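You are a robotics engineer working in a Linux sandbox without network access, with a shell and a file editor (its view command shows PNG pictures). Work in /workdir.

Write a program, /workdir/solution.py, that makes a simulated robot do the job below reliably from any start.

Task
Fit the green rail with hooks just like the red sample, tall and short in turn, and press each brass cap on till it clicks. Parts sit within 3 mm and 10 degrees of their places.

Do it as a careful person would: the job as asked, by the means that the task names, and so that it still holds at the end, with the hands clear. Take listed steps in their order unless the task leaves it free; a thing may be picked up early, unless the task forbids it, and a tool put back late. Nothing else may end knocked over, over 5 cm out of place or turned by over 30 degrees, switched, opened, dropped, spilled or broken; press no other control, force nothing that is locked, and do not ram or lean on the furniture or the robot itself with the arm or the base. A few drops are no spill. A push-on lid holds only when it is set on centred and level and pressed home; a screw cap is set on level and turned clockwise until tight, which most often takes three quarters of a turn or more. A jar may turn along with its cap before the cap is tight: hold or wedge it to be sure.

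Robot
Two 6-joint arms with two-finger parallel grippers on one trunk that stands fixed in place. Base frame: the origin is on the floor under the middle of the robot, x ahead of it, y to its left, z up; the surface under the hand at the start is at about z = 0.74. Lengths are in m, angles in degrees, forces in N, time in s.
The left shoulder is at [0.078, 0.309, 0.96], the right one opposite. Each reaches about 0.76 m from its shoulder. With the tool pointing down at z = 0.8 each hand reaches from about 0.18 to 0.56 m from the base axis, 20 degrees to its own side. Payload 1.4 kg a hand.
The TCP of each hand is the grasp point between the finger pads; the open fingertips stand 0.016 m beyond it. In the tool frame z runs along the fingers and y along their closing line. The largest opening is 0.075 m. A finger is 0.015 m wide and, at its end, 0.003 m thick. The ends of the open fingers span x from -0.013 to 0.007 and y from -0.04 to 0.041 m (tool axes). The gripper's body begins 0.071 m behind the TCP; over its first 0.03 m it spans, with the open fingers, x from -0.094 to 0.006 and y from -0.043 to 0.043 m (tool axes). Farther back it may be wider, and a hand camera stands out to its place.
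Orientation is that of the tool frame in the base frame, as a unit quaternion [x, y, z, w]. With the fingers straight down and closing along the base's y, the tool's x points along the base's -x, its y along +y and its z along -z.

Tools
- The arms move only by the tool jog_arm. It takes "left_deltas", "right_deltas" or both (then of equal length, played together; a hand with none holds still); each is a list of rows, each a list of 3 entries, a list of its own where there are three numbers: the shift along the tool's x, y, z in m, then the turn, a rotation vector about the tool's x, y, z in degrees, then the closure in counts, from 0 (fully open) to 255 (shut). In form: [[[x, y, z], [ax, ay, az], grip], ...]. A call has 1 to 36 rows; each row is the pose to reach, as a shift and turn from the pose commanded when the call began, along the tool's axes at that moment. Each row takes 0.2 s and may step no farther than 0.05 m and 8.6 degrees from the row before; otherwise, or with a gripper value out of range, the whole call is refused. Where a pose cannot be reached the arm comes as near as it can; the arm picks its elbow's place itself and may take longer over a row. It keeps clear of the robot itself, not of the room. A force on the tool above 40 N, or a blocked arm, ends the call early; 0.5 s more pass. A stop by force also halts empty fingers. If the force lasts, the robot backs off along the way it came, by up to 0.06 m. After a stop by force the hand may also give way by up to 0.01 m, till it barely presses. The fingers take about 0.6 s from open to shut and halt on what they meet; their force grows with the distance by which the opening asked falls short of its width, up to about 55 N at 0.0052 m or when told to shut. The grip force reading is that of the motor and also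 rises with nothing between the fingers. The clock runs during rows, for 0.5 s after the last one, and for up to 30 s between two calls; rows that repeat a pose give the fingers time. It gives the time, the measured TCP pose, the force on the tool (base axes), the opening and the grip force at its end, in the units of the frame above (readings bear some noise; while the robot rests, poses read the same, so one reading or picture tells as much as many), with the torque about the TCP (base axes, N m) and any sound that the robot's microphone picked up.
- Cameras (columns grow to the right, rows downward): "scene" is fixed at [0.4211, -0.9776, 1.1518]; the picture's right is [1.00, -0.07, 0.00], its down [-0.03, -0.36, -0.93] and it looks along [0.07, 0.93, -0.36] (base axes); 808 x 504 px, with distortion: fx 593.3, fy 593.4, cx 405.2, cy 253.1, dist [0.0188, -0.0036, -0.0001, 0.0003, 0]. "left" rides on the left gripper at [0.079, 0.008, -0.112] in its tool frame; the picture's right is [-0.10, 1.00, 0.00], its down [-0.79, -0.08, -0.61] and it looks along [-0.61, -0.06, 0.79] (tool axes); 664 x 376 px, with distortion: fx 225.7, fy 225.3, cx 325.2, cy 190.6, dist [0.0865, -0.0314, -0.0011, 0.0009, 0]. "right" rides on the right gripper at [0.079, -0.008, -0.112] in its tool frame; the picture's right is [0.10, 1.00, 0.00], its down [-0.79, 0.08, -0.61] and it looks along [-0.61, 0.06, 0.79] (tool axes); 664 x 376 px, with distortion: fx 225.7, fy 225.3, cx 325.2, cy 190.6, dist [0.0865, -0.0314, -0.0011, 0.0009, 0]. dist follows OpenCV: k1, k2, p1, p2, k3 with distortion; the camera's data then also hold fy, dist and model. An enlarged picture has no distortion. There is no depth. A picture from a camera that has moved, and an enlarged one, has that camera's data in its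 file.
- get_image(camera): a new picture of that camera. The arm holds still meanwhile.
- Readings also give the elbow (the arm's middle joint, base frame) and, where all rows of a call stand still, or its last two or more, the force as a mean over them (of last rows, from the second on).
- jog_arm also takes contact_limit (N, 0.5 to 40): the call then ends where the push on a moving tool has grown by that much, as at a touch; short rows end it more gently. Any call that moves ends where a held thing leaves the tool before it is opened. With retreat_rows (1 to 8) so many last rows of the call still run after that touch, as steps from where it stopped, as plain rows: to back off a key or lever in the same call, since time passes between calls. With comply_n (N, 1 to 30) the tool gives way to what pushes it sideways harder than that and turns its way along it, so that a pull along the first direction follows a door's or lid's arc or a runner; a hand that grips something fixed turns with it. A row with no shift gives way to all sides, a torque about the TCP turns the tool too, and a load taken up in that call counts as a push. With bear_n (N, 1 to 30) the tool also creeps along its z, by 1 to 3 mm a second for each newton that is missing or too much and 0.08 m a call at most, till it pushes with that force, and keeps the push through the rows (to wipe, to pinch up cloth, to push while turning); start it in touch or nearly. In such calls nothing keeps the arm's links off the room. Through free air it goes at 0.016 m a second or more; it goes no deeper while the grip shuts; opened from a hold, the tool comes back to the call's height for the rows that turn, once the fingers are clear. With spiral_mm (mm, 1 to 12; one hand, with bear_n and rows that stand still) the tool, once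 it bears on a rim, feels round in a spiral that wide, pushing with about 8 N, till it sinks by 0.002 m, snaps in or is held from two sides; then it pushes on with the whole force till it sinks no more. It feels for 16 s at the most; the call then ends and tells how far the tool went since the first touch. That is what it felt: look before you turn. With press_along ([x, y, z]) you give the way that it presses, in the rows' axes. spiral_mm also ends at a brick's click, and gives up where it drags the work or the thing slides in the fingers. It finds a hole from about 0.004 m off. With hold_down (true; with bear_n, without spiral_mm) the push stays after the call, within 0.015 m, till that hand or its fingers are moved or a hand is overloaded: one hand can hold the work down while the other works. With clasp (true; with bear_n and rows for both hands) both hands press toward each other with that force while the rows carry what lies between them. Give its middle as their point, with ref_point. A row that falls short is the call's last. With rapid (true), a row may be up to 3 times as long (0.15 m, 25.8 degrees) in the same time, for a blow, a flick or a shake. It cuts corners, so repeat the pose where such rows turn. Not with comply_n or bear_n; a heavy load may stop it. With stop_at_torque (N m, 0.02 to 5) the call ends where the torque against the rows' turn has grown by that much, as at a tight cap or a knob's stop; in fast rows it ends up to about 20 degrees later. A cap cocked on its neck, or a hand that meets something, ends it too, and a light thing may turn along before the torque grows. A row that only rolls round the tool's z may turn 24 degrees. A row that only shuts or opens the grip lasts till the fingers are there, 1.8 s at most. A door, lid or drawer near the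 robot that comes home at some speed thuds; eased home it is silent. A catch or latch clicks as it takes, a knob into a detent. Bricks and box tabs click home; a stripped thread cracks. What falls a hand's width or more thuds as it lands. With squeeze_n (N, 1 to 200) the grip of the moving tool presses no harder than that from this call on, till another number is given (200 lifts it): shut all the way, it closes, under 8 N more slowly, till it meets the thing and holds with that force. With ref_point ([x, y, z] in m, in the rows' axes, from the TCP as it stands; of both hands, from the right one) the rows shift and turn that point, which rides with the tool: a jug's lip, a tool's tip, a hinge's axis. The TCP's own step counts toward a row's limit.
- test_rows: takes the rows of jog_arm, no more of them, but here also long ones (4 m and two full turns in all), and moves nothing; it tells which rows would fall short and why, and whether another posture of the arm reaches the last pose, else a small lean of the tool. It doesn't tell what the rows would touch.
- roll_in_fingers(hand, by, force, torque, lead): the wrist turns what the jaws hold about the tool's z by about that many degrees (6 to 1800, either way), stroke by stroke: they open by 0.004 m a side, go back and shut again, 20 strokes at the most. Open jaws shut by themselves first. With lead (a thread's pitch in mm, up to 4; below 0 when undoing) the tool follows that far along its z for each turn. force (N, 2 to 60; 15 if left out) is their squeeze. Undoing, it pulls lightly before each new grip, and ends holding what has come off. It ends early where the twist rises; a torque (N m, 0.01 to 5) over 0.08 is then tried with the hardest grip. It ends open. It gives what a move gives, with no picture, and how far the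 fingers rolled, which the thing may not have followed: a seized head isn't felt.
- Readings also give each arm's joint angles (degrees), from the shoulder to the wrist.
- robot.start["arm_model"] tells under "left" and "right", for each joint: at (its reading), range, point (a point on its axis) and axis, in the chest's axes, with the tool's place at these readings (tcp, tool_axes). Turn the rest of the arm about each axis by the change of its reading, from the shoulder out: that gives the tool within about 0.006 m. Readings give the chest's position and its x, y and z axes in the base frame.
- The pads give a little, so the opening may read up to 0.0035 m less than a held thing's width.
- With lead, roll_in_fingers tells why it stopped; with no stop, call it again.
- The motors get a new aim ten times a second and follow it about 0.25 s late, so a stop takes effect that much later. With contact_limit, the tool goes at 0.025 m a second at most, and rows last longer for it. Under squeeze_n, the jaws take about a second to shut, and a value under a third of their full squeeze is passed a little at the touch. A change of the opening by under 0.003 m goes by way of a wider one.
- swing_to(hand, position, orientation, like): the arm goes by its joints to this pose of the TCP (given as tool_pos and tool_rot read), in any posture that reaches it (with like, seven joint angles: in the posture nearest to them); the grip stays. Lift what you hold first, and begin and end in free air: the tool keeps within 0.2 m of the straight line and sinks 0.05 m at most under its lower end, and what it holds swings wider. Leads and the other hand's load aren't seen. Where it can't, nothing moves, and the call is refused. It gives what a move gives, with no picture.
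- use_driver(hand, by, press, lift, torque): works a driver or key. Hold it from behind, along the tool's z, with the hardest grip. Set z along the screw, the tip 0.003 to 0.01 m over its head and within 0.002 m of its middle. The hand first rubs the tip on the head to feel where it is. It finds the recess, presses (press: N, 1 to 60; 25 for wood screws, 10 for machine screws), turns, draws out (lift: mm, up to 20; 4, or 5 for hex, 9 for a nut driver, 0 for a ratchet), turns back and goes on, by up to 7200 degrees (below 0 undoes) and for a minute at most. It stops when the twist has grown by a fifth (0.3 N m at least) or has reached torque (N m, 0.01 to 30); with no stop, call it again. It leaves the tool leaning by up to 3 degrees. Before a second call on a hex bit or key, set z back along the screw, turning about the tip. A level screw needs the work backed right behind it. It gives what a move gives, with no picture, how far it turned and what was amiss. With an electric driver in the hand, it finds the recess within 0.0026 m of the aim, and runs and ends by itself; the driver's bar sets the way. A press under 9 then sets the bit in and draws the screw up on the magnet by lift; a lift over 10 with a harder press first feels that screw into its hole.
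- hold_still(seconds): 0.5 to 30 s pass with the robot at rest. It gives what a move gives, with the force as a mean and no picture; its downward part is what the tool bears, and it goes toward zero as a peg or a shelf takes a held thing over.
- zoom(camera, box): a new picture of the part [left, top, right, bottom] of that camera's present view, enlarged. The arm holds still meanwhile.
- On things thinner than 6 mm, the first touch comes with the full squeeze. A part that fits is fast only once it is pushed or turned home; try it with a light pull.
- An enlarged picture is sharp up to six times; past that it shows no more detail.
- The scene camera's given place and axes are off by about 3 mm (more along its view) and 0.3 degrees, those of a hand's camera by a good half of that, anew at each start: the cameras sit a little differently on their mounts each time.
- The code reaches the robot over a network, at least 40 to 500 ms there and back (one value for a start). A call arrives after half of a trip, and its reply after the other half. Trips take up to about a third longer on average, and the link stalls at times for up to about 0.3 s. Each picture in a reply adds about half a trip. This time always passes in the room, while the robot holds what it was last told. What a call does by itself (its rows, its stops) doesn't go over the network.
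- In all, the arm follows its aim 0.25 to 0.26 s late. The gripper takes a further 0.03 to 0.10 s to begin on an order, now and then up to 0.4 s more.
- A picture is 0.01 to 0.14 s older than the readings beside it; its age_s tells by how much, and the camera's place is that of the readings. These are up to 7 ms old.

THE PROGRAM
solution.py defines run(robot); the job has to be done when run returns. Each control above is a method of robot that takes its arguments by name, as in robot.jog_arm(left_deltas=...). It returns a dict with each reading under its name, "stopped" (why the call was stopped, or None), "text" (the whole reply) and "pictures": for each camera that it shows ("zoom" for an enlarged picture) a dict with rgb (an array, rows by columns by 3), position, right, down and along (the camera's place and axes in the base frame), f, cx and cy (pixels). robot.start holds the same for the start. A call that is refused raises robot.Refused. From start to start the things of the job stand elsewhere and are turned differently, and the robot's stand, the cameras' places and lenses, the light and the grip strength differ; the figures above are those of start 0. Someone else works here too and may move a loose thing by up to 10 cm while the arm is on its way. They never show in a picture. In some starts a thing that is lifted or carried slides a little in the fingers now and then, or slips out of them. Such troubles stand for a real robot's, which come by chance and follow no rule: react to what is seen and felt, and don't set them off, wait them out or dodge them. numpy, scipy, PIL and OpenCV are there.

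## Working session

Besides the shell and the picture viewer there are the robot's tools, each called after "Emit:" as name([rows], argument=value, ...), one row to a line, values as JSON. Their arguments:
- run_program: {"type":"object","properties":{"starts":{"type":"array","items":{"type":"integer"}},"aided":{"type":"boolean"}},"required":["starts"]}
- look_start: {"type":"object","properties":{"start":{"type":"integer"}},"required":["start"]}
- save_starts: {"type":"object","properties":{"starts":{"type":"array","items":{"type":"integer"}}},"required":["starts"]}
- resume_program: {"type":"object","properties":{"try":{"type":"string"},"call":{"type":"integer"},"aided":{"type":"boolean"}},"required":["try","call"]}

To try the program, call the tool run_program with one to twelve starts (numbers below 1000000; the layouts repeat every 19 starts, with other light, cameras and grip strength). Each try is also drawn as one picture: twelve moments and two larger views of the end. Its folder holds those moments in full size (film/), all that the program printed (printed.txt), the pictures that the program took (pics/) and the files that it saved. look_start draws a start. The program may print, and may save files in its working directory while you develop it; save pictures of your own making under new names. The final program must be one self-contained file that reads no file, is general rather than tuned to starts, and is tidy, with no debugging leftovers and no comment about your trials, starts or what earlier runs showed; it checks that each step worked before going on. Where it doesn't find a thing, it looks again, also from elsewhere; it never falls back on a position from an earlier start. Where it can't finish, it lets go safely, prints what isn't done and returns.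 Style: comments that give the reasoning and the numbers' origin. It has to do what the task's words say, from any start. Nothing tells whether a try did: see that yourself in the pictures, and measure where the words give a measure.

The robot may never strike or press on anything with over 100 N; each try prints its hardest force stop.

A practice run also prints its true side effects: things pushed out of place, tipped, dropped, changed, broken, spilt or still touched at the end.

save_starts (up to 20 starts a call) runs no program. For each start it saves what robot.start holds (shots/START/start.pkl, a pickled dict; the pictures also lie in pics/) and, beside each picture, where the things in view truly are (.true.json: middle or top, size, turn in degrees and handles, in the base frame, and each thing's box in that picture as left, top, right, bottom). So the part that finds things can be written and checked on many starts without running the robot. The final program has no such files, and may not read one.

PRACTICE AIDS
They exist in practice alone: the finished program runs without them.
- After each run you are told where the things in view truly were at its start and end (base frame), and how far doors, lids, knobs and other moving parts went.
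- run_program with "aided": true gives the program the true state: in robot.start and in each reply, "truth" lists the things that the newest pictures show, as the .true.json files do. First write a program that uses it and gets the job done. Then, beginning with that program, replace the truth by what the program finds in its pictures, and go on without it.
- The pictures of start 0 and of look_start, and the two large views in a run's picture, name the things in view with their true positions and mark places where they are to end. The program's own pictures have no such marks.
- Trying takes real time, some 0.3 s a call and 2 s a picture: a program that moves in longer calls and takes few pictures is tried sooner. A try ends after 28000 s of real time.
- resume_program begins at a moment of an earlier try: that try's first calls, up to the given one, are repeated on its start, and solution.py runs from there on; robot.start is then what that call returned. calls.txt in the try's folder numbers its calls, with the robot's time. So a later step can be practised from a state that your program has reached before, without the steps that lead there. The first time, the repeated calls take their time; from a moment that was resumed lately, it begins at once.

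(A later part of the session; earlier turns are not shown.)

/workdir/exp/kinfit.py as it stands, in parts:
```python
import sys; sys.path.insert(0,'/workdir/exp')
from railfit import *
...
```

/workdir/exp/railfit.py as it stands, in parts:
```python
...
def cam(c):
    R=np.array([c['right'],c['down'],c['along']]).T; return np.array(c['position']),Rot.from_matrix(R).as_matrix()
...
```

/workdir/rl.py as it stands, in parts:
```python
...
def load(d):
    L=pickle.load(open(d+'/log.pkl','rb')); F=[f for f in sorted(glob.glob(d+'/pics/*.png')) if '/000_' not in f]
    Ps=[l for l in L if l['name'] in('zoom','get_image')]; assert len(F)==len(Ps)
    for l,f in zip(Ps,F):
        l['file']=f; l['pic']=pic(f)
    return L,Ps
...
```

View /workdir/pics/m.png

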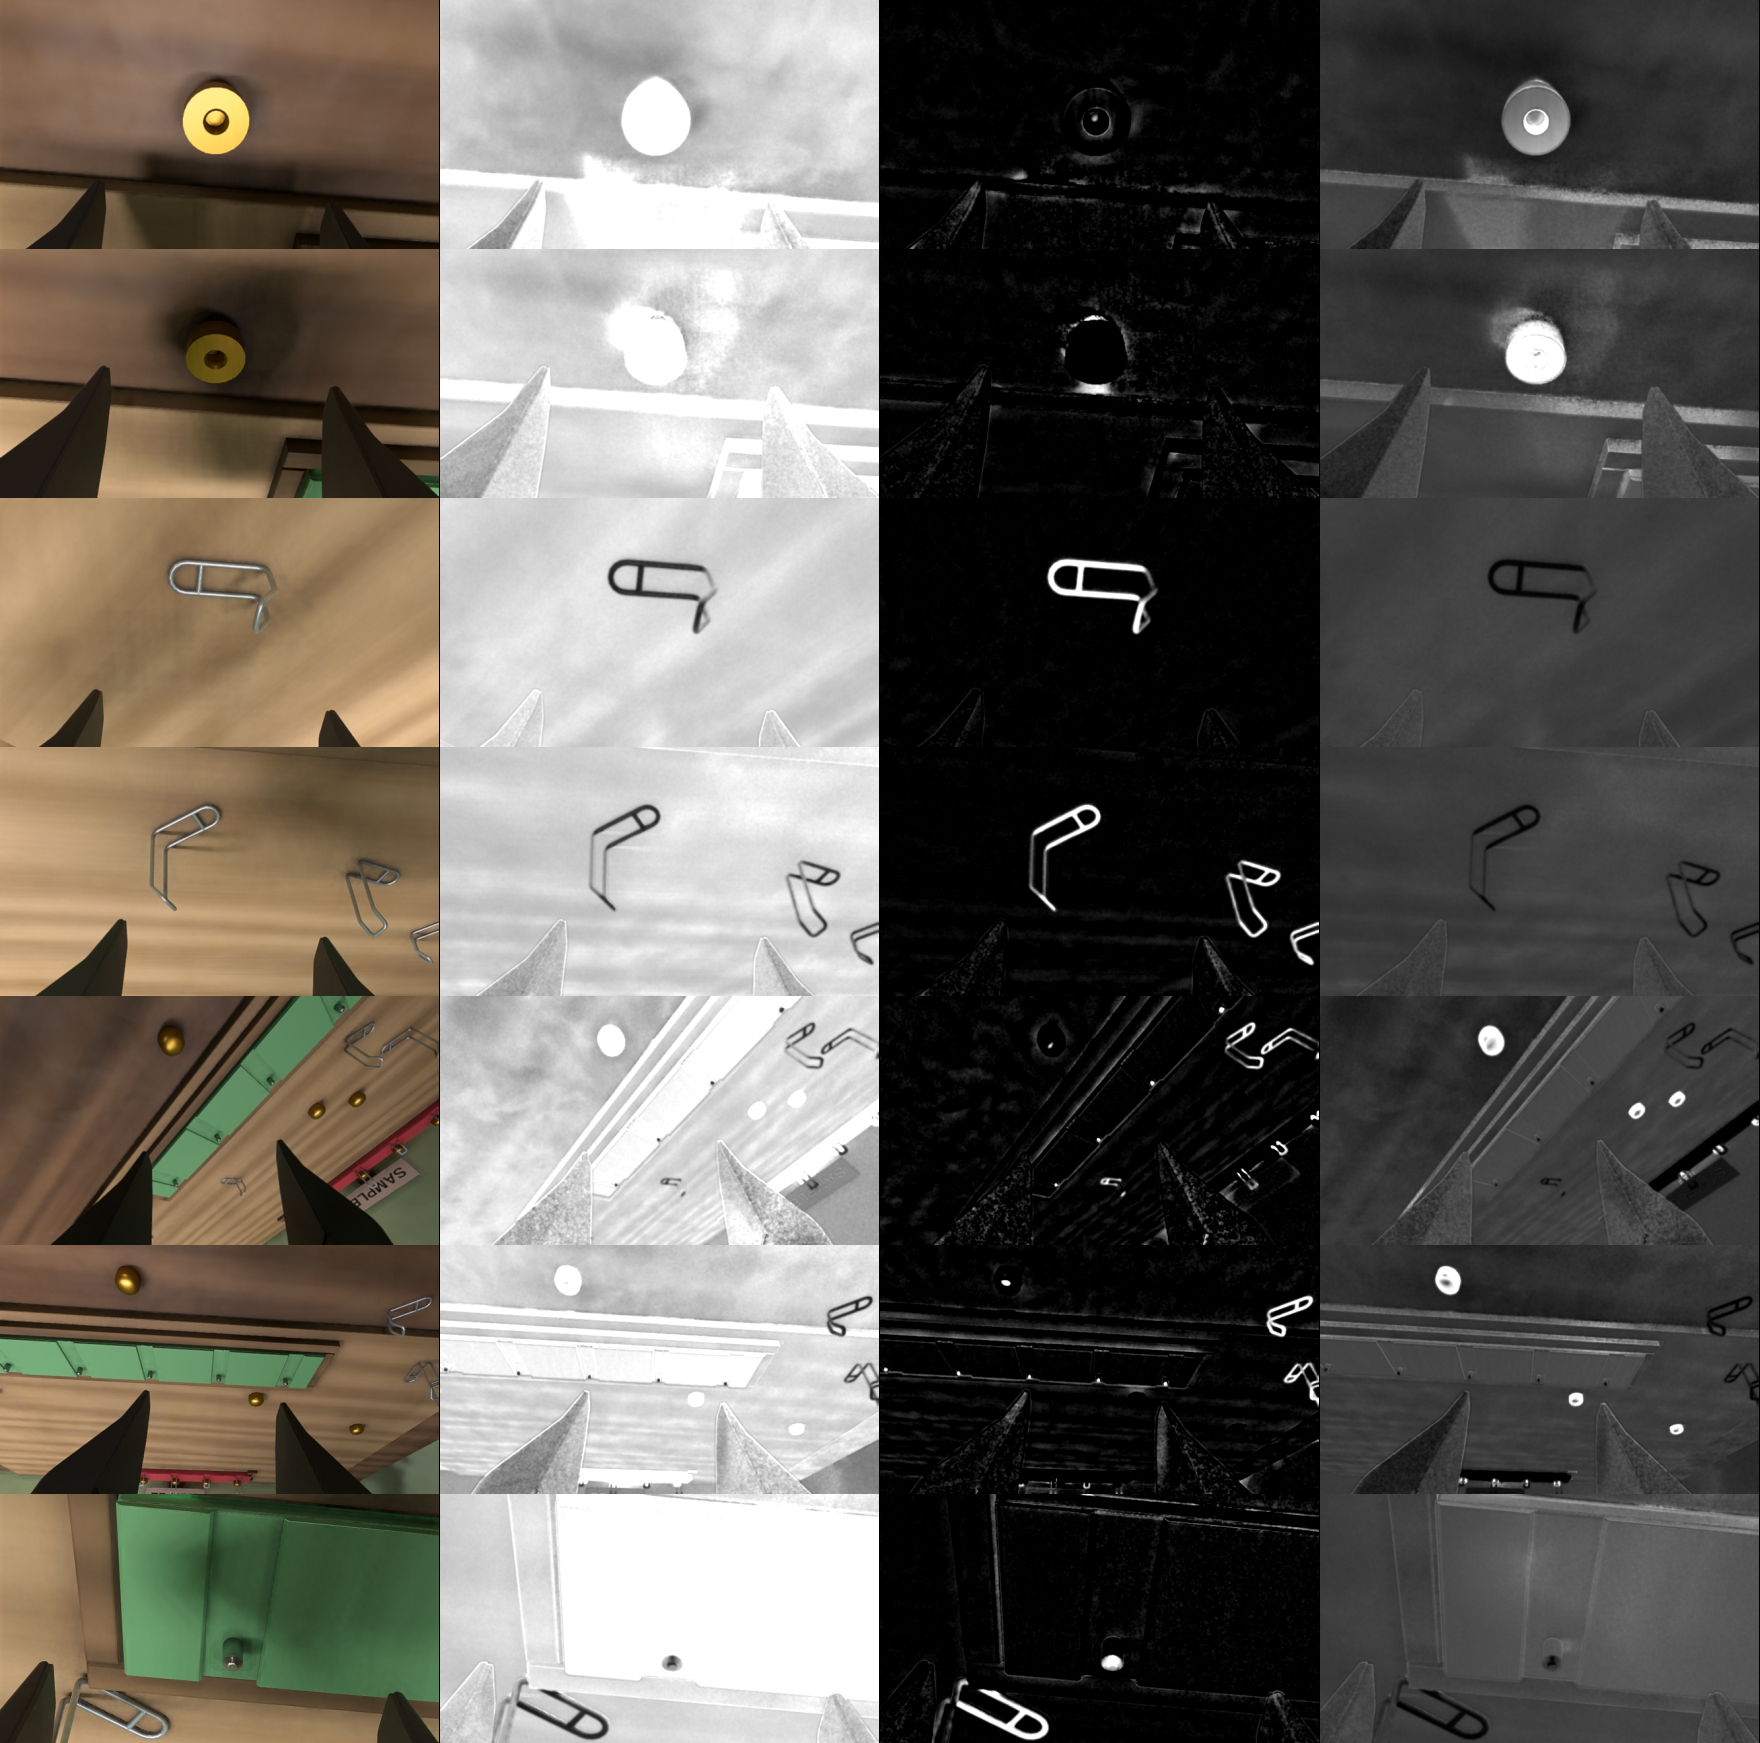

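```bash
cd /workdir; cat > /tmp/g.py <<'E'
import sys; sys.path.insert(0,'/workdir/exp')
from kinfit import *
L,Ps=rl.load('runs/004_start0')
def rect(l,ax,off,r0,r1,s=5):
    c=l['pic']; p,R=cam(c); st=l['state']; tp=np.array(st['right_tool_pos']); tR=Rot.from_quat(st['right_tool_rot']).as_matrix()
    a,z=np.meshgrid(np.arange(r0[0],r0[1],1/s),np.arange(r1[0],r1[1],1/s)); X=np.zeros(a.shape+(3,)); X[...,ax]=a; X[...,1-ax]=off; X[...,2]=z
    Y=(X/1000@tR.T+tp-p)@R; uv=(Y[...,:2]/Y[...,2:]*c['f']+[c['cx'],c['cy']]).astype('f4')
    im=cv2.remap(c['rgb'][:,:,::-1].copy(),uv,None,cv2.INTER_CUBIC); im=(255*(im/255.)**0.6).astype('u1')
    for v in range(-300,300,10):
        cv2.line(im,(int((v-r0[0])*s),0),(int((v-r0[0])*s),2000),(0,200,255) if v%50==0 else (150,150,100),1); cv2.line(im,(0,int((v-r1[0])*s)),(2000,int((v-r1[0])*s)),(0,200,255) if v%50==0 else (150,150,100),1)
        if v%50==0: cv2.putText(im,str(v),(int((v-r0[0])*s),12),0,0.5,(0,0,255)); cv2.putText(im,str(v),(0,int((v-r1[0])*s)),0,0.5,(0,0,255))
    return im
f=lambda n:[l for l in Ps if f'{n:03d}_zoom' in l['file']][0]
cv2.imwrite('pics/m.png',np.hstack([rect(f(16),0,-38,(-110,20),(-150,30),4.5),rect(f(38),1,0,(-80,10),(-150,30),4.5),rect(Ps[-1],0,0,(-90,120),(-150,30),4.5)]))
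E
python3 /tmp/g.py
```

```text
(no output)
```

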